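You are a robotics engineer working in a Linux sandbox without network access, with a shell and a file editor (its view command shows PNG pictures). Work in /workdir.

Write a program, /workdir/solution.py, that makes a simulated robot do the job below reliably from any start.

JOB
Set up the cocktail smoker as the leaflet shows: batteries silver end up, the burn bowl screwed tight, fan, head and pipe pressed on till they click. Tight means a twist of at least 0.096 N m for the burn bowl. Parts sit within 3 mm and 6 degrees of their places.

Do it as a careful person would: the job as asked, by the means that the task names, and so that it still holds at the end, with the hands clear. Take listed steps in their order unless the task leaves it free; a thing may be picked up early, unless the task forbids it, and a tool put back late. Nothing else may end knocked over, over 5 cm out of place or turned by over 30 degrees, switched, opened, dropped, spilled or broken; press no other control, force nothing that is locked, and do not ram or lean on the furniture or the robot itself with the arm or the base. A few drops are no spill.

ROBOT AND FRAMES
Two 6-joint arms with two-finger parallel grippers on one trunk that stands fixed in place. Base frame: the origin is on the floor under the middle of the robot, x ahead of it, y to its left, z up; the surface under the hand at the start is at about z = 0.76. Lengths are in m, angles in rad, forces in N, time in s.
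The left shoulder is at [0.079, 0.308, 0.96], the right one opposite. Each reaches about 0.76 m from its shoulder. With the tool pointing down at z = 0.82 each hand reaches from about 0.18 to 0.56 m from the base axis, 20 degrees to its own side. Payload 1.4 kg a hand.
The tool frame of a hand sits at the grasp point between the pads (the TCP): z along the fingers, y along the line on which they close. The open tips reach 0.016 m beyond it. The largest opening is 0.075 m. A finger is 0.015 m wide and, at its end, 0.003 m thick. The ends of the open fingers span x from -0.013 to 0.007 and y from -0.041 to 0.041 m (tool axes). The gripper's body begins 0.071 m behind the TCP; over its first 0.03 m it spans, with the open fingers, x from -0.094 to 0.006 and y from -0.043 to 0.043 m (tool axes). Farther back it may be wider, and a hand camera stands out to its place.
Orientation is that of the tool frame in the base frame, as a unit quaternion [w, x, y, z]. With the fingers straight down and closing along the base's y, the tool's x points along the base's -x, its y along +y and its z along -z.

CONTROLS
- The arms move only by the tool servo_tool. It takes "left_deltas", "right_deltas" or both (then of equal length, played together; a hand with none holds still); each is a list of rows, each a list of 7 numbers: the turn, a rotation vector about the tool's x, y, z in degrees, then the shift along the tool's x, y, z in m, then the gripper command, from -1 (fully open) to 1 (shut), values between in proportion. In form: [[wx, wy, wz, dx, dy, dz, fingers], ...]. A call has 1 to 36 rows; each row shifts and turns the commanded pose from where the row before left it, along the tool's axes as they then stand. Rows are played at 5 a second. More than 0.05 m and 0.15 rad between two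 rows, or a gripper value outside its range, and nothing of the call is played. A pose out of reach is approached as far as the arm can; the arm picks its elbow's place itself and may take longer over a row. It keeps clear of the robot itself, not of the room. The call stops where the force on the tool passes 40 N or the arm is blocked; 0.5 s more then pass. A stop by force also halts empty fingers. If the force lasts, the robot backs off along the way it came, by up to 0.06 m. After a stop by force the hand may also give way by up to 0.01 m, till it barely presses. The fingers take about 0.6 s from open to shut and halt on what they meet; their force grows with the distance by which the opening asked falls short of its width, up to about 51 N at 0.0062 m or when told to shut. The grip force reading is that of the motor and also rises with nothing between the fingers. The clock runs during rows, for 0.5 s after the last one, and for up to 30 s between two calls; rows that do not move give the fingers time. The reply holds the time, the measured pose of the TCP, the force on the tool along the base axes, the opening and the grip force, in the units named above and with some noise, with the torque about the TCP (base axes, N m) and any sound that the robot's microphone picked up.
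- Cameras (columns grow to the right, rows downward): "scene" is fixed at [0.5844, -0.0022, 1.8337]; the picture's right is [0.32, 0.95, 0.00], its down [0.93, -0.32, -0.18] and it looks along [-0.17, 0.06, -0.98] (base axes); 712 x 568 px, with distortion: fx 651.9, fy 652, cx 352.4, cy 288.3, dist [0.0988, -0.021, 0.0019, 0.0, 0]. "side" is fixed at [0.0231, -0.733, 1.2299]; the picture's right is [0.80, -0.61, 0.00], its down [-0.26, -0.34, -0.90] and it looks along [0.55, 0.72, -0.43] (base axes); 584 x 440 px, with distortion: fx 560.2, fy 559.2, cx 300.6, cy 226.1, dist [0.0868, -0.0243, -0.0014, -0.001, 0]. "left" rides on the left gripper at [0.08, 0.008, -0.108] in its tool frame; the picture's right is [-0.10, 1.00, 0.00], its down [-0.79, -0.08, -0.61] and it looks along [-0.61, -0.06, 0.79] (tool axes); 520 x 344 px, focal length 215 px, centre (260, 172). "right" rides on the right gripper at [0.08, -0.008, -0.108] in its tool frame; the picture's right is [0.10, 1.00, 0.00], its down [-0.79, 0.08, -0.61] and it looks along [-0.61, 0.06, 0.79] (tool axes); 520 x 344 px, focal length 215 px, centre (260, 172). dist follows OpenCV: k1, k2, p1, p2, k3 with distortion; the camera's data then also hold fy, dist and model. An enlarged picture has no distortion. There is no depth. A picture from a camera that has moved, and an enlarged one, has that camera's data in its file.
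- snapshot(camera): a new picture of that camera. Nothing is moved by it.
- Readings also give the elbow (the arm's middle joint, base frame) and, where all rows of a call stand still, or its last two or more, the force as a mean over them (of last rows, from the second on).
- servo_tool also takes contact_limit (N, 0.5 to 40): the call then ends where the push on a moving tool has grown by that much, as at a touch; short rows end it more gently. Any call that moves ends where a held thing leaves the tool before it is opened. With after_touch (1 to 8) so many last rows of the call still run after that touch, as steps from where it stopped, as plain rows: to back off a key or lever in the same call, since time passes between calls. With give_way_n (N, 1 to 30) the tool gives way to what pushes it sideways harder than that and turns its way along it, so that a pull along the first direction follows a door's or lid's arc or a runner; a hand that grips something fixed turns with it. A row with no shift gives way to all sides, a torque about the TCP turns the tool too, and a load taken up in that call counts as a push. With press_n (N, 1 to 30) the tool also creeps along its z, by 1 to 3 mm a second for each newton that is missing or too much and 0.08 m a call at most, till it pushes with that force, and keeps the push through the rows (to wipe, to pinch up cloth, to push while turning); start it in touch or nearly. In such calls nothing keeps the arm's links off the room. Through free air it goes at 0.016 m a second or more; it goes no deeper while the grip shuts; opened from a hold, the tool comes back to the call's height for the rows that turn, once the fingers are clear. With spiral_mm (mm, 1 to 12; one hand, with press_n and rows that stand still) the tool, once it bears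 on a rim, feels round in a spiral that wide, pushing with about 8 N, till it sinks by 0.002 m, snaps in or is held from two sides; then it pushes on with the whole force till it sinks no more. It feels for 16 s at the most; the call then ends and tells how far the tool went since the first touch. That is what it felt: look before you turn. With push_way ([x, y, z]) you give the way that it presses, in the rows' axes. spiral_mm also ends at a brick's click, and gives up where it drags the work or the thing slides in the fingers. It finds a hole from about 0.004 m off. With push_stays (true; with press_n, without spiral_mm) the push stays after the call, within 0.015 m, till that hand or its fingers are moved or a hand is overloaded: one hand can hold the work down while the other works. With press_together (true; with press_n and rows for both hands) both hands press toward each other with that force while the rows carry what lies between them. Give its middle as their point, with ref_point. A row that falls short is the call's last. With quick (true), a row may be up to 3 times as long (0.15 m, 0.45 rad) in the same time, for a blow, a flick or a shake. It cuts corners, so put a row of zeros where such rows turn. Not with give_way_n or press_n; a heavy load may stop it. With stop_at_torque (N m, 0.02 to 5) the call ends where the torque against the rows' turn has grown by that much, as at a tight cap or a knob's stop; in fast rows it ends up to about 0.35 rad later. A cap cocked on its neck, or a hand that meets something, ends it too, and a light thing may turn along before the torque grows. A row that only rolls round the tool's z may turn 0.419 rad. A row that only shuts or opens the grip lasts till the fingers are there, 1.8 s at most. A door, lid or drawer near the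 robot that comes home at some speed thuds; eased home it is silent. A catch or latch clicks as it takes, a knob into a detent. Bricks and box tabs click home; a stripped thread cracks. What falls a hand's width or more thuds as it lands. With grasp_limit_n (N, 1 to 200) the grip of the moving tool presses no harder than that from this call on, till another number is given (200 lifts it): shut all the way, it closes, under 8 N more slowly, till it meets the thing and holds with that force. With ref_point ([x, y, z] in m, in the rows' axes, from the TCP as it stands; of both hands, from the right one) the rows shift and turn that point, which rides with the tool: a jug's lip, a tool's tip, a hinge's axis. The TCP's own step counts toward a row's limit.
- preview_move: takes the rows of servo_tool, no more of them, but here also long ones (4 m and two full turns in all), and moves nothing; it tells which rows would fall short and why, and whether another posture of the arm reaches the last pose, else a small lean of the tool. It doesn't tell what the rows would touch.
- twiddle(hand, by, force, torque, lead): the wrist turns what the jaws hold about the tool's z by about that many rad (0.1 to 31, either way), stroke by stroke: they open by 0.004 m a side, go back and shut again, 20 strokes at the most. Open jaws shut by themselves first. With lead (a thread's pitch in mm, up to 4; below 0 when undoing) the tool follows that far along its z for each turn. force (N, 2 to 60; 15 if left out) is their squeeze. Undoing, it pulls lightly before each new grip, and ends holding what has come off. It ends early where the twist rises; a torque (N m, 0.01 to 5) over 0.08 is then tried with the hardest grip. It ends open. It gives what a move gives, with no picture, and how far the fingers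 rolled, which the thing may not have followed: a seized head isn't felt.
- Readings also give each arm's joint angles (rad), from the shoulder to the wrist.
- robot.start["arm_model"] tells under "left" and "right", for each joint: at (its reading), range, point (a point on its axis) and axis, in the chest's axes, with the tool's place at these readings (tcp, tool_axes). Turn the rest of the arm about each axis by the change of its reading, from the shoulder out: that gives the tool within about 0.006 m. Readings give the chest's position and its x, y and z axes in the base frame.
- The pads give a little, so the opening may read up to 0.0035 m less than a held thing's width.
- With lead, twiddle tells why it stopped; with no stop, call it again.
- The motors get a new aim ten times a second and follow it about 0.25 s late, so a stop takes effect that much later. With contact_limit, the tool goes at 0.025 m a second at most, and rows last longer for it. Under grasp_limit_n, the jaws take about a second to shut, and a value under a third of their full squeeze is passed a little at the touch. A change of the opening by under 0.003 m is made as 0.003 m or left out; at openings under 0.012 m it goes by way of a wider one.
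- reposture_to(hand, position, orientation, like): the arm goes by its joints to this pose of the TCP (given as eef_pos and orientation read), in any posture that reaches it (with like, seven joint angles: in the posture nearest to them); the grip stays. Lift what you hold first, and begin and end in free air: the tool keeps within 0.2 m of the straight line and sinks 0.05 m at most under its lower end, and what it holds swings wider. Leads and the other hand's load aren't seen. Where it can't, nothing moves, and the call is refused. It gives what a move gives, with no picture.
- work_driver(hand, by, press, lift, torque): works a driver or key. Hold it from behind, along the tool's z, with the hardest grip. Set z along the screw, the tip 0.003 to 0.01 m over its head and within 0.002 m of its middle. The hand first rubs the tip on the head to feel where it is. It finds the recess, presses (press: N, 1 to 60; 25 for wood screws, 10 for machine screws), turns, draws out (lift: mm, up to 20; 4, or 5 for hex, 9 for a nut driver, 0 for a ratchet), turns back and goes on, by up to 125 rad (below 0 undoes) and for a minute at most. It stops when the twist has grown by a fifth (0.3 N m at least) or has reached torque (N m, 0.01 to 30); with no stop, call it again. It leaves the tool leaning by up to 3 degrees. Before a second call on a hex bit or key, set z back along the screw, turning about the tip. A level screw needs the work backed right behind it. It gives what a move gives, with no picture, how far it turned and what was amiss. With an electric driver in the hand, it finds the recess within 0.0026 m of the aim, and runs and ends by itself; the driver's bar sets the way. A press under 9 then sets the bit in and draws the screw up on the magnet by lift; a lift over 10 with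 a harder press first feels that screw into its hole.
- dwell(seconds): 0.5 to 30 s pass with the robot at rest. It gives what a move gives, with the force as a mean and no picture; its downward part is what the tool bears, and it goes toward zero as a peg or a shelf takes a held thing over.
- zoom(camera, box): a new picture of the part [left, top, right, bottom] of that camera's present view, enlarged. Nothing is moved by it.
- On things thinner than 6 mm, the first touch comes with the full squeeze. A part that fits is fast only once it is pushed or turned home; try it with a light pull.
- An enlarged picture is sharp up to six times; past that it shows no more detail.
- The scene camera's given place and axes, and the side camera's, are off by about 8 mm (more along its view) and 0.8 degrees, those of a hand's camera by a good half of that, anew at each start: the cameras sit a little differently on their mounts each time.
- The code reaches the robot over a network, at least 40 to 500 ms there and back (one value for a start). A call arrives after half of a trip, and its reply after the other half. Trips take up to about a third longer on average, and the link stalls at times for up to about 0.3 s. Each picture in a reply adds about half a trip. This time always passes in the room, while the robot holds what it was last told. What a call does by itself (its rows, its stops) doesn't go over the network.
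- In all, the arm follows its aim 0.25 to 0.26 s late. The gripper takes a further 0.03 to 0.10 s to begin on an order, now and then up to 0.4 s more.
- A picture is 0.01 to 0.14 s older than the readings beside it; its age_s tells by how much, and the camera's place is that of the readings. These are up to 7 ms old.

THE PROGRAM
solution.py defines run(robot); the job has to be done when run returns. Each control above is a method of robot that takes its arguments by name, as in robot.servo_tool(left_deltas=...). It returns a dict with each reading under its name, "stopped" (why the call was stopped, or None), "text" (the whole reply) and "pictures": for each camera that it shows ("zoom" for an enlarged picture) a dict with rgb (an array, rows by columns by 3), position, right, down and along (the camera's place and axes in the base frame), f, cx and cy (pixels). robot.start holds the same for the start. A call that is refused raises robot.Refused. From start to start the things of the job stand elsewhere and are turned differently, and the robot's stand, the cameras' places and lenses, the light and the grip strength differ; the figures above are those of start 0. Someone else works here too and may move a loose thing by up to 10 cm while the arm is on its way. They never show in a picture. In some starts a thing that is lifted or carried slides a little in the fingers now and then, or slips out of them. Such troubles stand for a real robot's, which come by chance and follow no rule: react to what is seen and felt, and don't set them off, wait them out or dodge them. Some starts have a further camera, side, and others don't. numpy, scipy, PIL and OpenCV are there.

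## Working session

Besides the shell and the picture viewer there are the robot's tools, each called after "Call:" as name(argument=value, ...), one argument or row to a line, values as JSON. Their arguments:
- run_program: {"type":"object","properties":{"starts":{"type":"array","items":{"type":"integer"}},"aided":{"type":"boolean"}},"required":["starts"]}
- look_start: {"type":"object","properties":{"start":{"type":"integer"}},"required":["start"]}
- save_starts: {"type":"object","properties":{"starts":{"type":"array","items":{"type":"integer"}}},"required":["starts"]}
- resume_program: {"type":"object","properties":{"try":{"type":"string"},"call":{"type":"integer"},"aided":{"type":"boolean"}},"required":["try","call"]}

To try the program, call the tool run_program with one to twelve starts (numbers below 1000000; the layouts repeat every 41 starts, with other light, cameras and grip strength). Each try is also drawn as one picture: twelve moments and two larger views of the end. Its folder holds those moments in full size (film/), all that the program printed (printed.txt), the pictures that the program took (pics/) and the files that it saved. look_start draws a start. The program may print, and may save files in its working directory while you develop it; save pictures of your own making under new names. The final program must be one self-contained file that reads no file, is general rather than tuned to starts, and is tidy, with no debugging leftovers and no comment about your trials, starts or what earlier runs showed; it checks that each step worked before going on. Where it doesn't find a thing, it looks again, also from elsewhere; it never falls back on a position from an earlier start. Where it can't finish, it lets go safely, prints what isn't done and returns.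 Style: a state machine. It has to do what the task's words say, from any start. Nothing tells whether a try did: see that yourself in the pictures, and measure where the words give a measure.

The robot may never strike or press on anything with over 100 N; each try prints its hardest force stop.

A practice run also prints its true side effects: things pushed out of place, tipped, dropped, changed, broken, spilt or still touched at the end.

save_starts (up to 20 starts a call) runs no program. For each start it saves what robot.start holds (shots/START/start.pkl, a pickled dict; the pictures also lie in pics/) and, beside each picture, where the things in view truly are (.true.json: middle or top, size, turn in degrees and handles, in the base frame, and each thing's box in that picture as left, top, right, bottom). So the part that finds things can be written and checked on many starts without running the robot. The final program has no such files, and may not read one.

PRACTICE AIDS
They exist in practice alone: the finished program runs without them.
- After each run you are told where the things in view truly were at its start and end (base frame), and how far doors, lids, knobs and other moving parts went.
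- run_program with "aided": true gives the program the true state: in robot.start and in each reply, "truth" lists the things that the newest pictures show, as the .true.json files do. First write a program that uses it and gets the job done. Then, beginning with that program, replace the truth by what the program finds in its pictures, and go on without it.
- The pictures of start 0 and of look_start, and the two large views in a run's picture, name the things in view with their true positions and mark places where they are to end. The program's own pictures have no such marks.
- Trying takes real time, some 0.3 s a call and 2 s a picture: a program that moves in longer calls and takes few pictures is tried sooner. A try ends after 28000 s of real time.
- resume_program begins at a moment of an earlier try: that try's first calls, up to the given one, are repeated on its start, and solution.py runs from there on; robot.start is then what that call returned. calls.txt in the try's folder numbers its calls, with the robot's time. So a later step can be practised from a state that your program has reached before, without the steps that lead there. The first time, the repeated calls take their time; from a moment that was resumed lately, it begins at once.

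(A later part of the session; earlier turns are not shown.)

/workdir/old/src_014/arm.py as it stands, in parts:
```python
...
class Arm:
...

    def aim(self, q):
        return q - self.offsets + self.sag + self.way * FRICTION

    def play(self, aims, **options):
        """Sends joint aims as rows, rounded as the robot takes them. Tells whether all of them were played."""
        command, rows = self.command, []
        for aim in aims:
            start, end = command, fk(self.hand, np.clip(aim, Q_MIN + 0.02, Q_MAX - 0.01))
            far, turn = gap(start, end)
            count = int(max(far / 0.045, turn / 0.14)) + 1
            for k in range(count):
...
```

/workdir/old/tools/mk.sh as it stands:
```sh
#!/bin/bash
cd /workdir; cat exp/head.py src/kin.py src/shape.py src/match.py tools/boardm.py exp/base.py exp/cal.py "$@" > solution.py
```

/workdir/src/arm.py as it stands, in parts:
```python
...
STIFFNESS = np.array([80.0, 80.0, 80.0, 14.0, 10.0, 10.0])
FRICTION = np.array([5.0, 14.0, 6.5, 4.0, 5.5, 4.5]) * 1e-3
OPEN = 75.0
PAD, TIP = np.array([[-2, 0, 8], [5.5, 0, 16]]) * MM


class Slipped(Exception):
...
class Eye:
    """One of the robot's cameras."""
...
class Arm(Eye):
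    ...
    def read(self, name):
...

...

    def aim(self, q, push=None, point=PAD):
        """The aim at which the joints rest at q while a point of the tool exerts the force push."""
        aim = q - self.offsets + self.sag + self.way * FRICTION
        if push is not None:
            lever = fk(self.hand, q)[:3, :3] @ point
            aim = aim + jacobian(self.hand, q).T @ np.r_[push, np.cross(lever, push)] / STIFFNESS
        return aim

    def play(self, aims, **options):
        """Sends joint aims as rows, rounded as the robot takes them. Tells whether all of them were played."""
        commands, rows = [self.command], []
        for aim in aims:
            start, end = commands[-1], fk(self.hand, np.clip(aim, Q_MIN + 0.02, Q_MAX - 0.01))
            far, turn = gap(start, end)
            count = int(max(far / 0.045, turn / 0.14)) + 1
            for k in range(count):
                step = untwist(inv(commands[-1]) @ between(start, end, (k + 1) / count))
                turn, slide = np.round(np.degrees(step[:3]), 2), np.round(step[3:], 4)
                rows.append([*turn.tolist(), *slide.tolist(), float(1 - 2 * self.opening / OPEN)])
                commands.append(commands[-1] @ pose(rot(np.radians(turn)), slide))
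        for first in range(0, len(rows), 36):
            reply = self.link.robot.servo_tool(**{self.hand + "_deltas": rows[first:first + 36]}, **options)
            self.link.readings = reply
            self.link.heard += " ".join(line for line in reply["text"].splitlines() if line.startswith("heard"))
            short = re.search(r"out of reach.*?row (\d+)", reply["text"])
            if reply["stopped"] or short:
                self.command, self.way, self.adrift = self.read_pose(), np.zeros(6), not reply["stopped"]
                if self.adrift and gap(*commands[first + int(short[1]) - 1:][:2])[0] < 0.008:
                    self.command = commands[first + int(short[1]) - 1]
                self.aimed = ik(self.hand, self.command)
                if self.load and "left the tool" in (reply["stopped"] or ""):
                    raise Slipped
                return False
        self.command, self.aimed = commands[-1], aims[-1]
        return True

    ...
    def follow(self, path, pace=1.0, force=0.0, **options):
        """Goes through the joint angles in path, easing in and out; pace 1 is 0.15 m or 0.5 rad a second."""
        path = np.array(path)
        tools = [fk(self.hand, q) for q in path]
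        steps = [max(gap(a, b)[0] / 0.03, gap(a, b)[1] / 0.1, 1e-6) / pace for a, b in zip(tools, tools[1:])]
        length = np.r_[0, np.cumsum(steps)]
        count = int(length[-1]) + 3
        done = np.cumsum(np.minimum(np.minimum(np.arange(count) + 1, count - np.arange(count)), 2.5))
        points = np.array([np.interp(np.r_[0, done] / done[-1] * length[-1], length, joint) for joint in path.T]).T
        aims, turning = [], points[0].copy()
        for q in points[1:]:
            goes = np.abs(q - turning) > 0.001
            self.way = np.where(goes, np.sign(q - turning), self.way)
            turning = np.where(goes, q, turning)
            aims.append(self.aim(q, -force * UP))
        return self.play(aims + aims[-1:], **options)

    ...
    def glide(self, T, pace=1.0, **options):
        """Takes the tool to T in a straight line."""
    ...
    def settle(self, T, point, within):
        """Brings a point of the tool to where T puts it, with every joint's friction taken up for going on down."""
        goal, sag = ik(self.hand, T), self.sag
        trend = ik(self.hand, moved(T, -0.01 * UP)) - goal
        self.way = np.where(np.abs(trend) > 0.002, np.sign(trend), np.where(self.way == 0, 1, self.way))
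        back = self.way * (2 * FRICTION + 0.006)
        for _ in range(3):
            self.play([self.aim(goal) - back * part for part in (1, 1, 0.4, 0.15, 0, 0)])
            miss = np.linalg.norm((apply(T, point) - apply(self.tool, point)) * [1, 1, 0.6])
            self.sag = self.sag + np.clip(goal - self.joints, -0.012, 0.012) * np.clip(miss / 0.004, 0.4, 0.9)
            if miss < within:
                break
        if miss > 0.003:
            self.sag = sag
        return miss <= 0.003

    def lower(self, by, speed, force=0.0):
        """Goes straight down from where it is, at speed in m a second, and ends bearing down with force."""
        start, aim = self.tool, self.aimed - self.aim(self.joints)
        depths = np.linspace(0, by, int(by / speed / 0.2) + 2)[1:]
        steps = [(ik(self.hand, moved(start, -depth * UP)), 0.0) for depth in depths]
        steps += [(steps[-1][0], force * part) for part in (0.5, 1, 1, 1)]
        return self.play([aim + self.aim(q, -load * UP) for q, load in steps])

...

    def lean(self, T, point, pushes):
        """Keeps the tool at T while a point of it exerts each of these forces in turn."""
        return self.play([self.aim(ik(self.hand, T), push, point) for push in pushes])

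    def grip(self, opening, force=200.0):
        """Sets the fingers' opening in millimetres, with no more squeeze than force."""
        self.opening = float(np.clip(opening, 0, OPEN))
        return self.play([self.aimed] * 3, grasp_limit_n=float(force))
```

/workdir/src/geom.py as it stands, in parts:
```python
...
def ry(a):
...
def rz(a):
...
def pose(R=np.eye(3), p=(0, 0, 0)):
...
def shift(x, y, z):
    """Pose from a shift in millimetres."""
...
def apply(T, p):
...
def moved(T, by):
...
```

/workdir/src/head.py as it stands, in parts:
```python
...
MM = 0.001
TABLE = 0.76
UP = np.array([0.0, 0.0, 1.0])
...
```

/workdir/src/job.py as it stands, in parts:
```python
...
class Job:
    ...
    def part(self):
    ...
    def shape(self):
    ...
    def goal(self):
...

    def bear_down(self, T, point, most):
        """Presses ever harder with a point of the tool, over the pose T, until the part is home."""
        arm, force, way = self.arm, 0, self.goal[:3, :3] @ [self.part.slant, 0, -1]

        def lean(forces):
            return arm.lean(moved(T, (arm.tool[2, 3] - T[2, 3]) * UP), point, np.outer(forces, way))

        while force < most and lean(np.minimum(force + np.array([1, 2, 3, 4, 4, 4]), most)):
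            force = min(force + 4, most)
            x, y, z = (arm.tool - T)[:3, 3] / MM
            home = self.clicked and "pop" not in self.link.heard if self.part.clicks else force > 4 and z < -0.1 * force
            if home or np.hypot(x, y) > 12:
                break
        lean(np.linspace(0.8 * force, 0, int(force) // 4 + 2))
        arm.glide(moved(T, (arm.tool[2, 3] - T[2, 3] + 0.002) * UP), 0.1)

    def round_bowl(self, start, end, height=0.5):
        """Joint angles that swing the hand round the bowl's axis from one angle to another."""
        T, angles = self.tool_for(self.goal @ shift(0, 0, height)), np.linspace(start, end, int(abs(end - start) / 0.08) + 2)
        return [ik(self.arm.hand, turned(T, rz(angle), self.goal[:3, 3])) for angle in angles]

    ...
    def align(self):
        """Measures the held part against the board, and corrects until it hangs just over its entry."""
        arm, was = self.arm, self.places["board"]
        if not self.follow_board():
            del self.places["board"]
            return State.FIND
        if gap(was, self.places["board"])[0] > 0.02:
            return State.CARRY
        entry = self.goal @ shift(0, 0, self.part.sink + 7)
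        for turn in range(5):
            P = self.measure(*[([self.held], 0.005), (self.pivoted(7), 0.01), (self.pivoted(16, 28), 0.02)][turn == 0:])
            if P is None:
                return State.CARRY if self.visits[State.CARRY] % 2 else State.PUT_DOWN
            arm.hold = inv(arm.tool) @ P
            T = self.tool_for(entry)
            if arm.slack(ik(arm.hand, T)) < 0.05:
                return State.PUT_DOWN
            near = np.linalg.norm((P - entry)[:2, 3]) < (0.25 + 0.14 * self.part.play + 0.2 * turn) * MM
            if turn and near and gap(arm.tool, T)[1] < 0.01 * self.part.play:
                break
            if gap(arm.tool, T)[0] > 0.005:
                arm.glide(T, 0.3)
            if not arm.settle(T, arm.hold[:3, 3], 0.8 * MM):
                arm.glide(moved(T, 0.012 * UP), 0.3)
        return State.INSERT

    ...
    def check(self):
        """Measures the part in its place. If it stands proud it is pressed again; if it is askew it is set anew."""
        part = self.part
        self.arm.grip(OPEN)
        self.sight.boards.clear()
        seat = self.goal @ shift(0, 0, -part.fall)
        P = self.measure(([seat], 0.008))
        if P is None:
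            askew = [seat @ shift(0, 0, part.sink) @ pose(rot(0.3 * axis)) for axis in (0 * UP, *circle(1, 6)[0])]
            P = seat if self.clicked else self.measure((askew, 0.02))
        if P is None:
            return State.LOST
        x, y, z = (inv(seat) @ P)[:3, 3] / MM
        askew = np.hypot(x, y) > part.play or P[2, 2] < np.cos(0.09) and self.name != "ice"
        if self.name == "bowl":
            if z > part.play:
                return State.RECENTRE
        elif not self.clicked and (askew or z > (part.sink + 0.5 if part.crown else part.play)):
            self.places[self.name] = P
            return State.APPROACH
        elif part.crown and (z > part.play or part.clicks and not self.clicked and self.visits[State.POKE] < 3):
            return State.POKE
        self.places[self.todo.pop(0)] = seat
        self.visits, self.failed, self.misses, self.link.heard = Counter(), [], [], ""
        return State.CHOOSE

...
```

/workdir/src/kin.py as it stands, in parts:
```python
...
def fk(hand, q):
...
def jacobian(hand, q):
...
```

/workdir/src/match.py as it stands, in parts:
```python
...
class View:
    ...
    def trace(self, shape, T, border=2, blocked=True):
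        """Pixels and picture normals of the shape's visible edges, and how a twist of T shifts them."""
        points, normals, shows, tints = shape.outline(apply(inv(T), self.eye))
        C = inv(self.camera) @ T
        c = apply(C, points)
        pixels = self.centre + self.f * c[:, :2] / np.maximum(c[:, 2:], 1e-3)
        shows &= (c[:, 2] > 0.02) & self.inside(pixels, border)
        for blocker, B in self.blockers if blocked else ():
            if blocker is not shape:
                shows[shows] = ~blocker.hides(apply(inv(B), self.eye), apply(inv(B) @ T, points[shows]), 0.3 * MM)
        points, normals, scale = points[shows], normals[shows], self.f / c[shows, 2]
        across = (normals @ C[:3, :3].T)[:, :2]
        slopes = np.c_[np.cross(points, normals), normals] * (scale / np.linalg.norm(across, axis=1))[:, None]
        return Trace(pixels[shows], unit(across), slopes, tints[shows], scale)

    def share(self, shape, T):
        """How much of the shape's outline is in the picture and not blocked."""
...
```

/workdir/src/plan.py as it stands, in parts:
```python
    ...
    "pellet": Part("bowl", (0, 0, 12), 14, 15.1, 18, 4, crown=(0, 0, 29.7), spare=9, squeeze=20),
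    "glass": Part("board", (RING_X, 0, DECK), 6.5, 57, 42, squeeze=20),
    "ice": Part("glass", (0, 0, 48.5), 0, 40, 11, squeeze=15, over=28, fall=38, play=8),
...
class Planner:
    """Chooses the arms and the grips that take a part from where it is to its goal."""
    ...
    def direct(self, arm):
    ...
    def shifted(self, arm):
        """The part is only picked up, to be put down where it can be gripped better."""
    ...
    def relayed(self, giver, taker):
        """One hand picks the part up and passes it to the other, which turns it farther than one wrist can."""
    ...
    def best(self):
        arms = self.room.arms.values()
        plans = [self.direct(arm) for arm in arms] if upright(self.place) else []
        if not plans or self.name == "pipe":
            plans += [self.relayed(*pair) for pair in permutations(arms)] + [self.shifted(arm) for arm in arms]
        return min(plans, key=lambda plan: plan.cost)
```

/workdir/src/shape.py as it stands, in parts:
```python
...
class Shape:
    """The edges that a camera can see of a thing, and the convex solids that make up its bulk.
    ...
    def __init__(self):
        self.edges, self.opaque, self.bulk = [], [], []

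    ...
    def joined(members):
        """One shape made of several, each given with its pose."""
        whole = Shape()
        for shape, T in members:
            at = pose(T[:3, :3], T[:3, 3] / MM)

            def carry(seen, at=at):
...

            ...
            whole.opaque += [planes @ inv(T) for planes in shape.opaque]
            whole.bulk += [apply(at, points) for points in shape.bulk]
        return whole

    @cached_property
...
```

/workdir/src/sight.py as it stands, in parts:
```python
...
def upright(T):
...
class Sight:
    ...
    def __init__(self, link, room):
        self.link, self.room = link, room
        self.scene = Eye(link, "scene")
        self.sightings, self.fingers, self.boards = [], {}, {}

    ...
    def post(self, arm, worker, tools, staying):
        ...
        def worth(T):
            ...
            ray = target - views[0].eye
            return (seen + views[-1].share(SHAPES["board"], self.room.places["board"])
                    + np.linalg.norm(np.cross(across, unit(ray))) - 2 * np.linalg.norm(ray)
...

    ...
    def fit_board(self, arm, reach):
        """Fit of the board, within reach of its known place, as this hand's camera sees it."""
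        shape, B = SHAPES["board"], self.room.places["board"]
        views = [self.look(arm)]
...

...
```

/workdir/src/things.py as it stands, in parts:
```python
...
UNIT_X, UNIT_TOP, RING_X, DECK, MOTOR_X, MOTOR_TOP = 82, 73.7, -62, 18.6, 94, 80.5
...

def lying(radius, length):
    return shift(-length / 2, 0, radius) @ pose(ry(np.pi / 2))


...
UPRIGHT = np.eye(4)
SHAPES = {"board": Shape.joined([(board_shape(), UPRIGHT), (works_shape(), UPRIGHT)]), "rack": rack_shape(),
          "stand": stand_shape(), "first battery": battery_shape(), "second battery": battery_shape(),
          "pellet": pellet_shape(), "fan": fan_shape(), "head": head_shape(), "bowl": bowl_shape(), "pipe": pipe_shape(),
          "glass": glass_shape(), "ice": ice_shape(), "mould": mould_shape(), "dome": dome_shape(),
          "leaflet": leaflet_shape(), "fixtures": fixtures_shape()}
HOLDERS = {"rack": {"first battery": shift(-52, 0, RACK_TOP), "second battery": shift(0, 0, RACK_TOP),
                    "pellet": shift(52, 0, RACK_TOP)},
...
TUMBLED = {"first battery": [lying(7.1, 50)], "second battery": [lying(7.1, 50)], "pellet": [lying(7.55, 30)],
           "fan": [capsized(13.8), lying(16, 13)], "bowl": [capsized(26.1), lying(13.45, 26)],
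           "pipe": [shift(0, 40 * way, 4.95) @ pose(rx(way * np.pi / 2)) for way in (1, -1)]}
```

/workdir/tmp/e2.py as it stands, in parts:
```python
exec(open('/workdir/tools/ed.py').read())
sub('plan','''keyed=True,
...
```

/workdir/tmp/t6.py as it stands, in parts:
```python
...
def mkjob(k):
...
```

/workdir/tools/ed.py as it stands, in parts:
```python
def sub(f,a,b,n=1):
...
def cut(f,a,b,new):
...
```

```bash
cd /workdir && cat exp/dev.py exp/drop.py exp/only.py exp/e7.py tools/mk.sh tools/ck.sh tools/ed.py tools/sum.py; cat tmp/ld.py; cat tmp/v.py
```

```text
import pickle, time, traceback
np.set_printoptions(precision=2, suppress=True, linewidth=200)
LOG = open('log.txt', 'w')
def say(*a,**k):
    print(*a, file=LOG, flush=True,**k)
NAMES={'oak pellet':'pellet','rocks glass':'glass','ice ball':'ice','smoke dome':'dome','fan wheel':'fan','smoker head':'head','burn bowl':'bowl','smoke pipe':'pipe','ice mould':'mould','smoker board':'board'}
def true_poses(truth):
    out={};nb=0
    for t in truth or []:
        n=NAMES.get(t['name'])
        if t['name']=='battery': n=('first battery','second battery')[nb];nb+=1
        if n is None or 'centre' not in t: continue
        out[n]=pose(rz(np.radians(t['yaw'])),[*t['centre'][:2],t['foot_top_z'][0]])
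    return out
def fmt(x): return '[%.1f %.1f %.1f deg | %.1f %.1f %.1f mm]'%(*np.degrees(x[:3]),*(x[3:]*1e3))
def spy(cls,name,after):
    f=getattr(cls,name)
    def g(*a,**k):
        r=f(*a,**k);after(r,*a,**k);return r
    setattr(cls,name,g)
spy(Sight,'fit_board',lambda r,s,arm,reach:(r.support<.6 or VERBOSE or reach>.1) and say('  board',arm.hand,reach,'%.2f'%r.support,r.count,fmt(untwist(inv(s.room.places['board'])@r.pose)),'sd',np.sqrt(np.diag(r.cov)[3:])*1e3))
spy(Sight,'fit_fingers',lambda r,s,arm,v:say('  fingers',arm.hand,'%.2f'%r.support,r.count,fmt(untwist(arm.given_mount@r.pose)),'sd',fmt(np.sqrt(np.diag(r.cov)))))
VIEWS=[]
def keep(tag,views,**k):
    VIEWS.append(dict(tag=tag,views=[dict(rgb=np.uint8(v.rgb.clip(0,255)),f=v.f,cx=v.centre[0]+.5,cy=v.centre[1]+.5,camera=v.camera.copy(),blockers=[(next((n for n,x in SHAPES.items() if x is s),None) or round(2*s.bulk[0][:,1].min()),T) for s,T in v.blockers]) for v in views],**k))
def save(): pickle.dump(VIEWS,open('views.pkl','wb'))
VERBOSE=0
J=None
def on_locate(r,s,views,name,T,*a):
    T=T[0]
    keep(name+' '+STATE,views,fits=[(name,r.pose)])
    say('  locate',name,'%.2f'%r.support,r.count,'moved',fmt(untwist(inv(T)@r.pose)),*(('goal',fmt(untwist(inv(J.goal)@r.pose))) if STATE not in('approach','hand_over') else ()),len(views))
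spy(Sight,'locate',on_locate)
def on_play(r,a,aims,**k):
    R=a.link.readings
    known=('stops so far','t:','left_','right_','left joints allow','right joints allow','chest','truth')
    extra=[l for l in R['text'].splitlines() if not l.startswith(known)]
    if extra or not r: say('   !!',a.hand,R['stopped'],extra)
    if J and J.todo and J.part.base in J.places:
        print(a.link.robot.calls,STATE,a.hand,len(aims),'part',fmt(untwist(inv(J.goal)@a.tool@a.hold)) if a.load else '','lag',((np.array(aims[-1])+a.offsets-a.joints)*1e3).round(),'way',a.way.astype(int),'sag',(a.sag*1e3).round(),'F',a.read('force'),'M',a.read('moment'),'w %.1f'%a.width,file=TRACE,flush=True)
    if STATE in LOUD and J and a is J.arm:
        P=inv(J.goal)@a.tool@a.hold
        say('    play',fmt(untwist(P)),'F',np.array(R.get(a.hand+'_mean force',a.read('force'))),'M',a.read('moment'),'w %.1f'%a.width)
LOUD=('insert','press','screw');TRACE=open('log.txt'.replace('log','trace'),'w') if LOG.name!='/dev/null' else LOG
spy(Arm,'play',on_play)
spy(Arm,'settle',lambda r,a,T,point=np.zeros(3),within=0:say('  settle',r,(apply(a.tool,point)-apply(T,point))*1e3))
spy(Arm,'grip',lambda r,a,*x:say('  grip',x,'%.1f'%a.width,a.read('grip_force')))
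def ht(T): return '-' if T is None else '(%.0f %.0f)'%(np.degrees(np.arctan2(T[1,2],T[0,2])),np.degrees(np.arccos(-T[2,2])))
def on_plan(p,*a): say('  plan',p.arm and (p.arm.hand,'%.1f'%p.cost,ht(p.pick),ht(p.put)),p.taker and ('relay',p.grip[:3,3]*1e3,ht(p.meeting@p.grip)))
spy(Planner,'best',on_plan)
spy(Sight,'spot',lambda r,s,view,shape,search,sh:say('  spot',search,'%.2f'%r.support,r.count,r.pose[:3,3]*1e3,'%.0f'%np.degrees(yaw_of(r.pose))))
spy(Sight,'overview',lambda r,s,eye,n:(setattr(r,'blockers',list(s.room.bodies().values())),keep('overview '+eye.name,[r],fits=[],places=dict(s.room.places))))
spy(Job,'set_board',lambda r,j,B:say('  set board',B[:3,3]*1e3,'%.1f'%np.degrees(yaw_of(B))))
def only(j):
    if ONLY:
        keepers=[n for n in PARTS if n in ONLY or n not in j.untouched]
        for n in list(PARTS):
            if n not in keepers: del PARTS[n]
        j.todo=[n for n in ONLY]
spy(Job,'calibrate',lambda r,j:only(j))
STATE=''
def wrap_state(n):
    f=getattr(Job,n)
    def g(j):
        global STATE,J
        STATE,J=n,j
        if n in CKPT: checkpoint(j,n)
        if n!='choose': say('==',n,j.todo[:1],'t',j.link.readings['t'],'real %.0f'%(time.time()-T0),'call',j.link.robot.calls)
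        return f(j)
    setattr(Job,n,g)
for st in State:
    if hasattr(Job,st.name.lower()): wrap_state(st.name.lower())
T0=time.time()
_run=run
CKPT=('approach','press','carry','hand_over','find','poke','lost','finish','check','put_down')
RESUME=None;ONLY=None
class Proxy:
    def __init__(s,robot): s.robot,s.start,s.calls,s.Refused=robot,robot.start,0,robot.Refused
    def __getattr__(s,n):
        def f(**k):
            s.calls+=1
            return getattr(s.robot,n)(**k)
        return f
def plain(x,j):
    if isinstance(x,Counter): return ('@cnt',{k.name:v for k,v in x.items()})
    if isinstance(x,Arm): return ('@arm',x.hand)
    if isinstance(x,tuple) and hasattr(x,'_fields'): return ('@nt',type(x).__name__,[plain(v,j) for v in x])
    return x
def unplain(x,j):
    if isinstance(x,tuple) and len(x) and isinstance(x[0],str):
        if x[0]=='@cnt': return Counter({State[k]:v for k,v in x[1].items()})
        if x[0]=='@arm': return j.arms[x[1]]
        if x[0]=='@nt': return globals()[x[1]](*[unplain(v,j) for v in x[2]])
    return x
def checkpoint(j,n):
    start={k:v for k,v in j.link.robot.start.items() if k!='pictures'}
    start['pictures']={c:{k:(v.shape if k=='rgb' else v) for k,v in p.items()} for c,p in j.link.robot.start['pictures'].items()}
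    pickle.dump(dict(state=n,heard=j.link.heard,calls=j.link.robot.calls,start=start,readings={k:v for k,v in j.link.readings.items() if k!='pictures'},
      arms={h:{k:v for k,v in a.__dict__.items() if k!='link'} for h,a in j.arms.items()},places=j.places,scene=j.sight.scene.mount,
      job={k:plain(v,j) for k,v in j.__dict__.items() if k not in('link','arms','room','sight','places')}),open('ck_%d.pkl'%j.link.robot.calls,'wb'))
def resumed(robot):
    import base64,zlib
    c=pickle.loads(zlib.decompress(base64.b64decode(RESUME)))
    for p in c['start']['pictures'].values(): p['rgb']=np.zeros(p['rgb'],np.uint8)
    robot.start,robot.calls=c['start'],c['calls']
    j=Job(robot);j.link.readings=c['readings']
    for h,a in j.arms.items(): a.__dict__.update(c['arms'][h])
    j.places.update(c['places']);j.sight.scene.mount=c['scene']
    for a in j.arms.values(): a.bare=getattr(a,'bare',a.sag);a.aimed=c['arms'][a.hand].get('aimed',ik(a.hand,a.command))
    j.__dict__.update({k:unplain(v,j) for k,v in c['job'].items() if k!='clicked'});j.link.heard=c.get('heard','')
    return j,State[c['state'].upper()]
def main(robot):
    if RESUME:
        j,state=resumed(robot)
        only(j)
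        for n in list(PARTS):
            if n not in j.todo and n in j.untouched: del PARTS[n]
        j.visits[state]-=1;j.run(state)
    else:
        j=Job(robot)
        j.run()
def run(robot):
    try: main(Proxy(robot))
    except Exception: say(traceback.format_exc());raise
    finally:
        save()
        if J and 'board' in J.places: say('end',*(n+fmt(untwist(inv(J.places['board'])@T)) for n,T in J.places.items() if n in PARTS and n not in J.todo),'board',J.places.get('board',np.eye(4))[:3,3]*1e3,sep='\n  ')

DROP=list(PARTS);DROPPED=set();RNG=np.random.default_rng()
_travel=Room.travel
def travel(room,arm,T,margin=0.03):
    if arm.load and arm.load in DROP and arm.load not in DROPPED:
        DROPPED.add(arm.load);path=room.route(arm,ik(arm.hand,T),margin);far=RNG.uniform(.015,.06);t0=arm.tool
        k=next((i for i,q in enumerate(path) if gap(fk(arm.hand,q),t0)[0]>far),len(path)-1)
        arm.follow(path[:k+1],0.8);n,arm.load=arm.load,None
        say('  DROP',n,(arm.tool@arm.hold)[:3,3]*1e3);arm.grip(PARTS[n].width+6);arm.grip(0);arm.load=n
        raise Slipped
    _travel(room,arm,T,margin)
Room.travel=travel
_give=Job.give_up
def give_up(j):
    _give(j);n=j.todo.pop(0);j.places[n]=j.places[PARTS[n].base]@shift(*PARTS[n].seat)
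    if j.arm.load: j.arm.load=None;j.arm.grip(OPEN)
    j.visits,j.failed,j.misses,j.link.heard=Counter(),[],[],''
    return State.CHOOSE
Job.give_up=give_up
_lost=Job.lost
Job.lost=lambda j:(_lost(j),State.GIVE_UP)[j.visits[State.LOST]>3]
ONLY=['head','dome','pipe']

def run(robot):
    L=Link(Proxy(robot));h='right';a=Arm(L,h);rng=np.random.default_rng(1)
    P=np.array([.53,-.06,.98]);T0=pose(tool_axes(.5,.6),P);q0=ik(h,T0)
    a.follow(np.linspace(a.joints,q0,20))
    way=np.array([1,1,1,-1,-1,-1]);back=way*(2*FRICTION+.006)
    def err(T): return np.r_[(a.joints-ik(h,T))*1e3,rz(.5).T@(a.tool[:3,3]-T[:3,3])*1e3,rotvec(T[:3,:3].T@a.tool[:3,:3])*1e3]
    def rep(tag,f,n=9):
        say(tag);E=[]
        for k in range(n):
            T=moved(T0,rng.normal(size=3)*.001);f(T);E.append(err(T));say('   ',np.round(E[-1],1))
        say('  sd',np.round(np.std(E,0),1),'\n  mean',np.round(np.mean(E,0),1))
    prof=lambda ps:lambda T:a.play([ik(h,T)+way*FRICTION-back*p for p in ps])
    rep('now',prof((1,1,.4,.15,0,0)))
    rep('slow',prof((1,1,.7,.5,.4,.3,.22,.15,.1,.06,.03,0,0)))
    rep('wide slow',prof((1.7,1.7,1.2,.8,.6,.4,.3,.2,.1,.05,0,0)))
    say('steps')
    T=T0;prof((1,1,.4,.15,0,0))(T)
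    for k in range(25):
        T=moved(T,-.001*UP);a.play([ik(h,T)+way*FRICTION]);say('   ',np.round(err(T),1))
    say('still')
    for k in range(8):
        a.play([ik(h,T)+way*FRICTION]*5);say('   ',np.round(err(T),1))
#!/bin/bash
cd /workdir; cat $(for f in $(cat src/ORDER); do echo src/$f.py; done) "$@" > solution.py; python -c "exec(open('solution.py').read().replace(\"open('log.txt'\",\"open('/dev/null'\"))"
#!/bin/bash
# tools/ck.sh RUN CALL [extra files]: dev build that resumes from a checkpoint
cd /workdir; r=$1; c=$2; shift 2
python -c "
import base64,zlib
print('RESUME=%r'%base64.b64encode(zlib.compress(open('runs/$r/ck_$c.pkl','rb').read())).decode())" > tmp/ck.py
tools/mk.sh exp/dev.py tmp/ck.py "$@"
def sub(f,a,b,n=1):
    f='/workdir/src/'+f+'.py' if '/' not in f else f
    s=open(f).read();assert s.count(a)>=1,(f,a);open(f,'w').write(s.replace(a,b) if n==0 else s.replace(a,b,n))
def cut(f,a,b,new):
    f='/workdir/src/'+f+'.py' if '/' not in f else f
    s=open(f).read();i=s.index(a);j=s.index(b,i+1) if b else len(s);open(f,'w').write(s[:i]+new+s[j:])
# one line per part: states and key numbers.  python tools/sum.py RUN...
import sys,re,glob
for r in sys.argv[1:]:
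    d=glob.glob(f'/workdir/runs/{r}*')[0];print('#',d.split('/')[-1]);part=None;out=[];st='';n=0;last=''
    def flush():
        if out: print(' ',part,' '.join(out))
        out.clear()
    for l in open(d+'/log.txt'):
        m=re.match(r"== (\w+) \[(.*)\] t ([\d.]+) real (\d+) call (\d+)",l)
        if m:
            if st=='align' and last: out.append('x%d %s'%(n,last))
            st=m[1];n=0;last=''
            if m[2]!=part: flush();part=m[2];out.append('t%.0f'%float(m[3]))
            if st=='screw' and out[-1].strip('s')=='': out[-1]+='s'
            else: out.append({'screw':'s','grasp':'g','carry':'c','insert':'i','release':'r','press':'p','approach':'a@'+m[5],'tighten':'T'}.get(st,st if st in('align','check','thread','calibrate','hand_over') else st.upper()+'@'+m[5]))
        elif l.startswith('  locate'):
            m=re.search(r' ([\d.]+) (\d+) moved \[(.*?) deg \| (.*?) mm\](?: goal \[(.*?) deg \| (.*?) mm\])? (\d)',l);n+=1
            last='%s/%s(%s)'%(m[1],m[7],m[6] or m[4])
            big=max(abs(float(v)) for v in m[3].split()[:2])>3 or max(abs(float(v)) for v in m[4].split())>4
            if st=='align' and big: out.append('MOVED[%s|%s]'%(m[3],m[4]))
            if st in('approach','hand_over'): out.append(m[1])
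            elif st!='align': out.append(last)
        elif l.startswith('  plan'): out.append(re.sub(r"[',]|array|None|\s+$",'',l[7:]))
        elif '!!' in l and 'torque grew' not in l: out.append('!'+l.split(None,2)[2].replace('None','').strip()[:60])
        elif l.startswith('  board'): out.append('B:'+'/'.join(l.split()[1:4]))
        elif 'DROP' in l: out.append('DROP')
        elif 'settle False' in l: out.append('unsettled')
        elif 'Traceback' in l: out.append('CRASH')
    flush()
exec(open('/workdir/tools/env.py').read())
import base64,zlib
exec(open('/workdir/exp/dev.py').read().replace("open('log.txt', 'w')","open('/dev/null','w')").replace("def say(*a,**k):\n    print(*a, file=LOG, flush=True,**k)","def say(*a,**k): print(*a,**k)").replace("def true_poses","def true_poses_"))
class Rb0:
    Refused=KeyError
def job_at(run,call):
    global RESUME
    RESUME=base64.b64encode(zlib.compress(open(f'/workdir/runs/{run}/ck_{call}.pkl','rb').read()))
    return resumed(Rb0())[0]
def put(j,a,T):
    T=fk(a.hand,ik(a.hand,T)-a.offsets)
    x,y,z,w=Rotation.from_matrix(T[:3,:3]).as_quat();j.link.readings[a.hand+'_orientation']=[w,x,y,z];j.link.readings[a.hand+'_eef_pos']=T[:3,3]
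exec(open('/workdir/tools/env.py').read())
run,pat=sys.argv[1:3];sel=eval(sys.argv[3]) if len(sys.argv)>3 else slice(None)
es=[e for e in load(run) if pat in e['tag']]
es=[es[i] for i in sel] if isinstance(sel,(list,tuple)) else es[sel]
show(es,cols=int(sys.argv[4]) if len(sys.argv)>4 else 3,size=int(sys.argv[5]) if len(sys.argv)>5 else 440)
```

```bash
cd /workdir && cp -r src old/src_030 && cat > tmp/e.py <<'EOF'
exec(open('/workdir/tools/ed.py').read())
sub('arm','''PAD, TIP = np.array([[-2, 0, 8], [5.5, 0, 16]]) * MM
''','''PAD, TIP = np.array([[-2, 0, 8], [5.5, 0, 16]]) * MM
EASING = (1, 1, 0.6, 0.4, 0.28, 0.18, 0.11, 0.06, 0.03, 0, 0)
''')
cut('arm','    def aim(self, q, push','    def play(','''    def aim(self, q):
        """The aim at which the joints rest at q."""
        return q - self.offsets + self.sag + self.way * FRICTION

    def give(self, q, push, point=PAD):
        """How far the aim has to lie beyond the joints q for a point of the tool to exert the force push."""
        lever = fk(self.hand, q)[:3, :3] @ point
        return jacobian(self.hand, q).T @ np.r_[push, np.cross(lever, push)] / STIFFNESS

''')
sub('arm','aims.append(self.aim(q, -force * UP))','aims.append(self.aim(q) + self.give(q, -force * UP))')
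sub('arm','''        for _ in range(3):
            self.play([self.aim(goal) - back * part for part in (1, 1, 0.4, 0.15, 0, 0)])
            miss = np.linalg.norm((apply(T, point) - apply(self.tool, point)) * [1, 1, 0.6])
            self.sag = self.sag + np.clip(goal - self.joints, -0.012, 0.012) * np.clip(miss / 0.004, 0.4, 0.9)
            if miss < within:
                break
''','''        for turn in range(5):
            self.play([self.aim(goal) - back * part for part in EASING])
            miss = np.linalg.norm((apply(T, point) - apply(self.tool, point)) * [1, 1, 0.4])
            self.sag = self.sag + np.clip(goal - self.joints, -0.012, 0.012) * np.clip(miss / 0.004, 0.3, 0.9)
            if miss < within or turn > 1 and miss > 0.003:
                break
''')
sub('arm','aim + self.aim(q, -load * UP) for q, load in steps]','aim + self.aim(q) + self.give(q, -load * UP) for q, load in steps]')
cut('arm','    def lean(self','    def grip(','')
cut('job','    def bear_down(','    def round_bowl(','''    def bear_down(self, T, point, most):
        """Presses ever harder with a point of the tool until the part is home, as it is with the tool at T."""
        arm, force, start = self.arm, 0, self.arm.aimed
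        give = arm.give(arm.joints, self.goal[:3, :3] @ [self.part.slant, 0, -1], point)
        while force < most and arm.play(start + np.outer(np.minimum(force + np.array([1, 2, 3, 4, 4, 4]), most), give)):
            force = min(force + 4, most)
            x, y, z = (arm.tool - T)[:3, 3] / MM
            home = self.clicked and "pop" not in self.link.heard if self.part.clicks else force > 4 and z < -0.1 * force
            if home or np.hypot(x, y) > 12:
                break
        arm.play(start + np.outer(np.linspace(0.8 * force, 0, int(force) // 4 + 2), give))
        arm.glide(moved(arm.tool, 0.002 * UP), 0.1)

''')
sub('things','''def lying(radius, length):
    return shift(-length / 2, 0, radius) @ pose(ry(np.pi / 2))
''','''def lying(radius, length, taper=0.0):
    return shift(0, 0, radius) @ pose(ry(np.pi / 2 - taper)) @ shift(0, 0, -length / 2)
''')
sub('things','''           "pipe": [shift(0, 40''','''           "glass": [lying(27.2, 64, 0.058)],
           "pipe": [shift(0, 40''')
sub('things','''HOLDERS = {''','''HEADED_BOARD = Shape.joined([(SHAPES["board"], UPRIGHT), (SHAPES["head"], shift(UNIT_X, 0, UNIT_TOP))])
HOLDERS = {''')
sub('plan','57, 42, squeeze=20)','57, 42, spare=42, squeeze=20)')
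sub('shape','self.edges, self.opaque, self.bulk = [], [], []','self.edges, self.opaque, self.bulk, self.members = [], [], [], [self]')
sub('shape','''            whole.bulk += [apply(at, points) for points in shape.bulk]
''','''            whole.bulk += [apply(at, points) for points in shape.bulk]
            whole.members.append(shape)
''')
sub('match','if blocker is not shape:','if blocker not in shape.members:')
sub('sight','''        self.scene = Eye(link, "scene")
''','''        self.scene, self.landmark = Eye(link, "scene"), SHAPES["board"]
''')
sub('sight','shape, B = SHAPES["board"], self.room.places["board"]','shape, B = self.landmark, self.room.places["board"]')
sub('sight','views[-1].share(SHAPES["board"], ','views[-1].share(self.landmark, ')
sub('job','''        self.places[self.todo.pop(0)] = seat
''','''        if self.name == "head":
            self.sight.landmark = HEADED_BOARD
        self.places[self.todo.pop(0)] = seat
''')
EOF
python tmp/e.py && sed -i "s/    j.places.update(c\['places'\]);j.sight.scene.mount=c\['scene'\]/    j.places.update(c['places']);j.sight.scene.mount=c['scene']\n    if 'head' not in c['job']['todo'] and 'head' not in c['job']['untouched']: j.sight.landmark=HEADED_BOARD/" exp/dev.py && tools/mk.sh exp/dev.py && grep -n "lean\|\.aim(" src/*.py | grep -v "^src/kin\|^src/plan"; cat tools/env.py; cat tmp/t6.py
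```

```text
src/arm.py:129:            self.aimed, self.adrift = self.aim(self.joints), False
src/arm.py:146:            aims.append(self.aim(q) + self.give(q, -force * UP))
src/arm.py:164:            self.play([self.aim(goal) - back * part for part in EASING])
src/arm.py:175:        start, aim = self.tool, self.aimed - self.aim(self.joints)
src/arm.py:179:        return self.play([aim + self.aim(q) + self.give(q, -load * UP) for q, load in steps])
src/arm.py:189:        self.aimed = self.aim(self.joints)
src/sight.py:146:        It may lean off that pose by about slack degrees. If it lies on something, it is about as high as guessed.
import pickle,time,os,sys,json
for f in open('/workdir/src/ORDER').read().split():
    exec(compile(open('/workdir/src/'+f+'.py').read(),f+'.py','exec'))
sys.path.insert(0,'/workdir/tools')
from mont import mont
np.set_printoptions(precision=2,suppress=True,linewidth=200)
def draw(view,items,crop=None,size=None,pad=25):
    """items: (shape,T,colour)"""
    trs=[(view.trace(s,T),c) for s,T,c in items]
    im=np.uint8(np.clip(view.rgb,0,255));o=np.zeros(2);k=1
    if crop is not None:
        px=np.vstack([trs[i][0].pixels for i in crop])
        if len(px):
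            c=(px.min(0)+px.max(0))/2;r=(px.max(0)-px.min(0)).max()/2+pad
            o=np.maximum(c-r,0).astype(int);e=(c+r).astype(int);im=im[o[1]:e[1],o[0]:e[0]]
    if size:
        k=size/max(im.shape[:2]);im=cv2.resize(im,None,fx=k,fy=k,interpolation=cv2.INTER_CUBIC if k>1 else cv2.INTER_AREA)
    im=np.ascontiguousarray(im)
    for t,c in trs:
        for p in t.pixels:
            q=np.round((p-o+.5)*k-.5).astype(int)
            if 0<=q[0]<im.shape[1]-1 and 0<=q[1]<im.shape[0]-1: im[q[1]:q[1]+2,q[0]:q[0]+2]=c
    return im
NAMES={'oak pellet':'pellet','rocks glass':'glass','ice ball':'ice','smoke dome':'dome','fan wheel':'fan','smoker head':'head','burn bowl':'bowl','smoke pipe':'pipe','ice mould':'mould','smoker board':'board','leaflet':'leaflet'}
def true_poses(truth):
    out={};nb=0
    for t in truth:
        n=NAMES.get(t['name'])
        if t['name']=='battery': n=('first battery','second battery')[nb];nb+=1
        if t['name']=='parts holder': n='rack' if t['size'][2]<.04 else 'stand'
        if n is None or 'centre' not in t: continue
        out[n]=pose(rz(np.radians(t['yaw']+(180 if n=='stand' else 0))),[*t['centre'][:2],t['foot_top_z'][0]])
    if 'rack' not in out and 'pellet' in out: out['rack']=out['pellet']@shift(-52,0,-14)
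    if 'stand' not in out and 'pipe' in out: out['stand']=out['pipe']@shift(0,0,-14)
    return out
def load(run):
    out=pickle.load(open(f'/workdir/runs/{run}/views.pkl','rb'))
    for e in out:
        vs=[]
        for p in e['views']:
            v=View(p,p['camera']);v.blockers=[(SHAPES[n] if n in SHAPES else hand_shape(n),T) for n,T in p['blockers']];vs.append(v)
        e['views']=vs
    return out
def show(entries,out='tmp/a.png',cols=3,size=520,pick=None):
    ims=[]
    for e in entries:
        for k,v in enumerate(e['views']):
            if pick is None or k in pick:
                im=draw(v,[(SHAPES[n] if n in SHAPES else finger_shape(n),T,c) for (n,T),c in zip(e['fits'],[(255,0,255),(0,255,0),(0,255,255)])],None,size)
                im=np.ascontiguousarray(im[::-1,::-1]);cv2.putText(im,e['tag'],(3,14),0,.5,(255,255,0),1);ims.append(im)
    mont(ims,out,cols)
def per_edge(pairs,shape,label=''):
    """pairs: (view,T)"""
    import copy
    for k,e in enumerate(shape.edges):
        s=copy.copy(shape);s.edges=[e];sup=[];off=[];sup0=[]
        for v,T in pairs:
            b=v.blockers;v.blockers=[x for x in b if x[0] is not shape];t=v.trace(s,T);v.blockers=b
            if not len(t.pixels): continue
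            o,w=v.edges_near(t,5);l=np.minimum(w*2,1)*np.exp(-.5*(o/1.2)**2);sup+=list(l.max(1))
            j=(w*np.exp(-.5*(o/3)**2)).argmax(1);i=np.arange(len(j));ok=w[i,j]>.2;off+=list((o[i,j]/t.scale*1e3)[ok])
            o,w=v.edges_near(t._replace(tints=t.tints*0),5);sup0+=list((np.minimum(w*2,1)*np.exp(-.5*(o/1.2)**2)).max(1))
        p=e[0](np.array([100,-200,200.]))[0]
        if sup: print(label,k,'z %.1f..%.1f x %.0f..%.0f'%(p[:,2].min(),p[:,2].max(),p[:,0].min(),p[:,0].max()),e[1],'n',len(sup),'sup %.2f plain %.2f'%(np.mean(sup),np.mean(sup0)),'off',np.percentile(off,[25,50,75]) if off else '')
exec(open('/workdir/tools/env.py').read())
class Rb:
    def __init__(s,k): s.start=pickle.load(open(f'/workdir/shots/{k}/start.pkl','rb'))
def ht(T): return '(%.0f %.0f)'%(np.degrees(np.arctan2(T[1,2],T[0,2])),np.degrees(np.arccos(-T[2,2])))
def mkjob(k):
    j=Job(Rb(k));t=[]
    for c in ('scene','side','left','right'):
        f=f'/workdir/shots/{k}/pics/000_{c}.true.json'
        if os.path.exists(f):
            x=json.load(open(f));x=x if isinstance(x,list) else x['things']
            for n,T in true_poses(x).items(): j.places.setdefault(n,T)
    j.places['leaflet']=j.places['board']
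    for a in j.arms.values():
        spot=np.array([0.18,0.44*SIDE[a.hand],1.08]);T=pose(tool_axes(bearing(a.hand,spot),.3),spot)
        put(j,a,T)
    return j
def put(j,a,T):
    x,y,z,w=Rotation.from_matrix(T[:3,:3]).as_quat();j.link.readings[a.hand+'_orientation']=[w,x,y,z];j.link.readings[a.hand+'_eef_pos']=T[:3,3]
if __name__=='__main__':
  for k in range(12):
    j=mkjob(k);out=[];t0=time.time()
    while j.todo:
        if j.name in j.places and (len(sys.argv)<2 or j.name in sys.argv[1:]):
            pl=Planner(j.room,j.name,j.goal,[]).best()
            out.append(j.name[:4]+(' %s %.0f %s%s'%(pl.arm.hand[0],pl.cost,ht(pl.pick),ht(pl.put)) if pl.arm else ' NONE'))
            if pl.taker: out.append('\n    relay give %s take %s %s %s'%(ht(pl.meeting@inv(j.places['pipe'])@pl.pick),ht(pl.meeting@pl.grip),pl.grip[:3,3]*1e3,(inv(j.places['pipe'])@pl.pick)[:3,3]*1e3)+str(pl.meeting[:3,2]))
        j.places[j.name]=j.goal;j.todo.pop(0)
    print(k,'%.0fs'%(time.time()-t0),' | '.join(out))
```

```bash
cd /workdir && cat > tmp/t7.py <<'EOF'
__name__='x'
exec(open('/workdir/tmp/t6.py').read())
name=sys.argv[1];rng=np.random.default_rng(0)
for k in range(12):
    j=mkjob(k);t0=time.time()
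    while j.name!=name:
        j.places[j.name]=j.goal;j.todo.pop(0)
    if name not in j.places: continue
    yaw=k*np.pi/6;rests=TUMBLED[name];rest=rests[k%len(rests)]
    p=j.places[name][:3,3].copy();p[2]=TABLE
    j.places[name]=pose(rz(yaw),p)@rest
    pl=Planner(j.room,j.name,j.goal,[]);arms=list(j.arms.values())
    print(k,p[:2],'rest',k%len(rests),'yaw %.0f'%np.degrees(yaw),'direct',['%.0f'%pl.direct(a).cost for a in arms],'relay',['%.0f'%pl.relayed(*a).cost for a in permutations(arms)],'shift',['%.0f'%pl.shifted(a).cost for a in arms],'%.0fs'%(time.time()-t0))
EOF
python tmp/t7.py glass; python tmp/t7.py bowl; python tmp/t7.py fan; nproc
```

```text
0 [0.47 0.26] rest 0 yaw 0 direct ['inf', 'inf'] relay ['10', 'inf'] shift ['40', 'inf'] 2s
1 [0.42 0.2 ] rest 0 yaw 30 direct ['7', 'inf'] relay ['11', '9'] shift ['40', '43'] 3s
2 [0.34 0.31] rest 0 yaw 60 direct ['6', 'inf'] relay ['12', '13'] shift ['41', '48'] 3s
3 [0.4  0.23] rest 0 yaw 90 direct ['6', 'inf'] relay ['11', '11'] shift ['41', '45'] 4s
4 [0.35 0.27] rest 0 yaw 120 direct ['8', 'inf'] relay ['12', 'inf'] shift ['40', 'inf'] 4s
5 [0.4  0.18] rest 0 yaw 150 direct ['inf', '8'] relay ['9', 'inf'] shift ['40', 'inf'] 3s
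6 [0.39 0.18] rest 0 yaw 180 direct ['inf', '14'] relay ['11', 'inf'] shift ['40', '44'] 4s
7 [0.37 0.27] rest 0 yaw 210 direct ['43', 'inf'] relay ['12', 'inf'] shift ['40', '45'] 4s
8 [0.43 0.34] rest 0 yaw 240 direct ['9', 'inf'] relay ['12', 'inf'] shift ['40', 'inf'] 5s
9 [0.47 0.26] rest 0 yaw 270 direct ['6', 'inf'] relay ['13', 'inf'] shift ['41', 'inf'] 4s
10 [0.41 0.33] rest 0 yaw 300 direct ['6', '34'] relay ['13', 'inf'] shift ['41', 'inf'] 3s
11 [0.4  0.23] rest 0 yaw 330 direct ['12', '32'] relay ['10', 'inf'] shift ['40', 'inf'] 2s
0 [ 0.38 -0.37] rest 0 yaw 0 direct ['inf', 'inf'] relay ['inf', '14'] shift ['inf', '40'] 7s
1 [ 0.55 -0.4 ] rest 1 yaw 30 direct ['inf', 'inf'] relay ['inf', 'inf'] shift ['inf', '41'] 2s
2 [ 0.48 -0.29] rest 0 yaw 60 direct ['inf', 'inf'] relay ['inf', '14'] shift ['inf', '40'] 5s
3 [ 0.51 -0.39] rest 1 yaw 90 direct ['inf', '8'] relay ['inf', '17'] shift ['inf', '41'] 4s
4 [ 0.41 -0.3 ] rest 0 yaw 120 direct ['inf', 'inf'] relay ['inf', '14'] shift ['inf', '40'] 6s
5 [ 0.39 -0.38] rest 1 yaw 150 direct ['inf', 'inf'] relay ['inf', '14'] shift ['inf', '40'] 3s
6 [ 0.35 -0.33] rest 0 yaw 180 direct ['inf', 'inf'] relay ['inf', '14'] shift ['inf', '40'] 7s
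7 [ 0.38 -0.24] rest 1 yaw 210 direct ['inf', 'inf'] relay ['inf', '12'] shift ['inf', '40'] 3s
8 [ 0.46 -0.31] rest 0 yaw 240 direct ['inf', 'inf'] relay ['inf', '14'] shift ['inf', '40'] 5s
9 [ 0.45 -0.31] rest 1 yaw 270 direct ['inf', '7'] relay ['inf', '14'] shift ['inf', '41'] 4s
10 [ 0.4  -0.33] rest 0 yaw 300 direct ['inf', 'inf'] relay ['inf', '14'] shift ['inf', '40'] 5s
11 [ 0.44 -0.38] rest 1 yaw 330 direct ['inf', 'inf'] relay ['inf', '15'] shift ['inf', '40'] 2s
0 [ 0.44 -0.18] rest 0 yaw 0 direct ['inf', 'inf'] relay ['19', '15'] shift ['43', '40'] 6s
1 [ 0.47 -0.2 ] rest 1 yaw 30 direct ['inf', 'inf'] relay ['inf', '16'] shift ['inf', '41'] 2s
2 [ 0.39 -0.08] rest 0 yaw 60 direct ['inf', 'inf'] relay ['16', '15'] shift ['41', '40'] 8s
3 [ 0.41 -0.19] rest 1 yaw 90 direct ['inf', '8'] relay ['inf', '17'] shift ['44', '41'] 4s
4 [ 0.42 -0.12] rest 0 yaw 120 direct ['inf', 'inf'] relay ['20', '15'] shift ['42', '40'] 7s
5 [ 0.46 -0.2 ] rest 1 yaw 150 direct ['inf', 'inf'] relay ['inf', '15'] shift ['44', '41'] 4s
6 [ 0.41 -0.07] rest 0 yaw 180 direct ['inf', 'inf'] relay ['20', '15'] shift ['41', '41'] 8s
7 [0.39 0.01] rest 1 yaw 210 direct ['9', 'inf'] relay ['14', '12'] shift ['41', '41'] 5s
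8 [ 0.38 -0.1 ] rest 0 yaw 240 direct ['inf', 'inf'] relay ['18', '15'] shift ['41', '40'] 8s
9 [ 0.49 -0.12] rest 1 yaw 270 direct ['inf', '11'] relay ['42', '15'] shift ['71', '41'] 3s
10 [ 0.39 -0.14] rest 0 yaw 300 direct ['inf', 'inf'] relay ['19', '15'] shift ['42', '40'] 7s
11 [ 0.36 -0.11] rest 1 yaw 330 direct ['inf', '8'] relay ['11', '16'] shift ['42', '41'] 3s
2
```

```bash
cd /workdir && cat > tmp/e.py <<'EOF'
exec(open('/workdir/tools/ed.py').read())
sub('plan','''if upright(self.place) else []
        if not plans or self.name == "pipe":''','''if upright(self.place) or self.name == "glass" else []
        if not upright(self.place) or self.name == "pipe":''')
EOF
python tmp/e.py && tools/mk.sh && (timeout 500 python tools/mock.py 5 2>&1 | tail -5); tools/mk.sh exp/dev.py
```

```text
glass t=716 ('left', '2.2', '(-26 18)', '(-26 20)') None: approach grasp [ 0.4  -0.07  0.9 ] (53 45) 60 carry align insert release check 
glass t=754 ('left', '2.2', '(-26 18)', '(-26 20)') None: approach grasp [ 0.4  -0.07  0.9 ] (53 45) 60 carry align insert release check 
glass t=792 ('left', '2.2', '(-26 18)', '(-26 20)') None: approach grasp [ 0.4  -0.07  0.9 ] (53 45) 60 carry align insert release check 
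glass t=830 ('left', '2.2', '(-26 18)', '(-26 20)') None: approach grasp [ 0.4  -0.07  0.9 ] (53 45) 60 carry align insert release check give_up Not done: glass, ice, dome, pipe
finish 869.1999999999988 375 cpu 75.14218664169312
```

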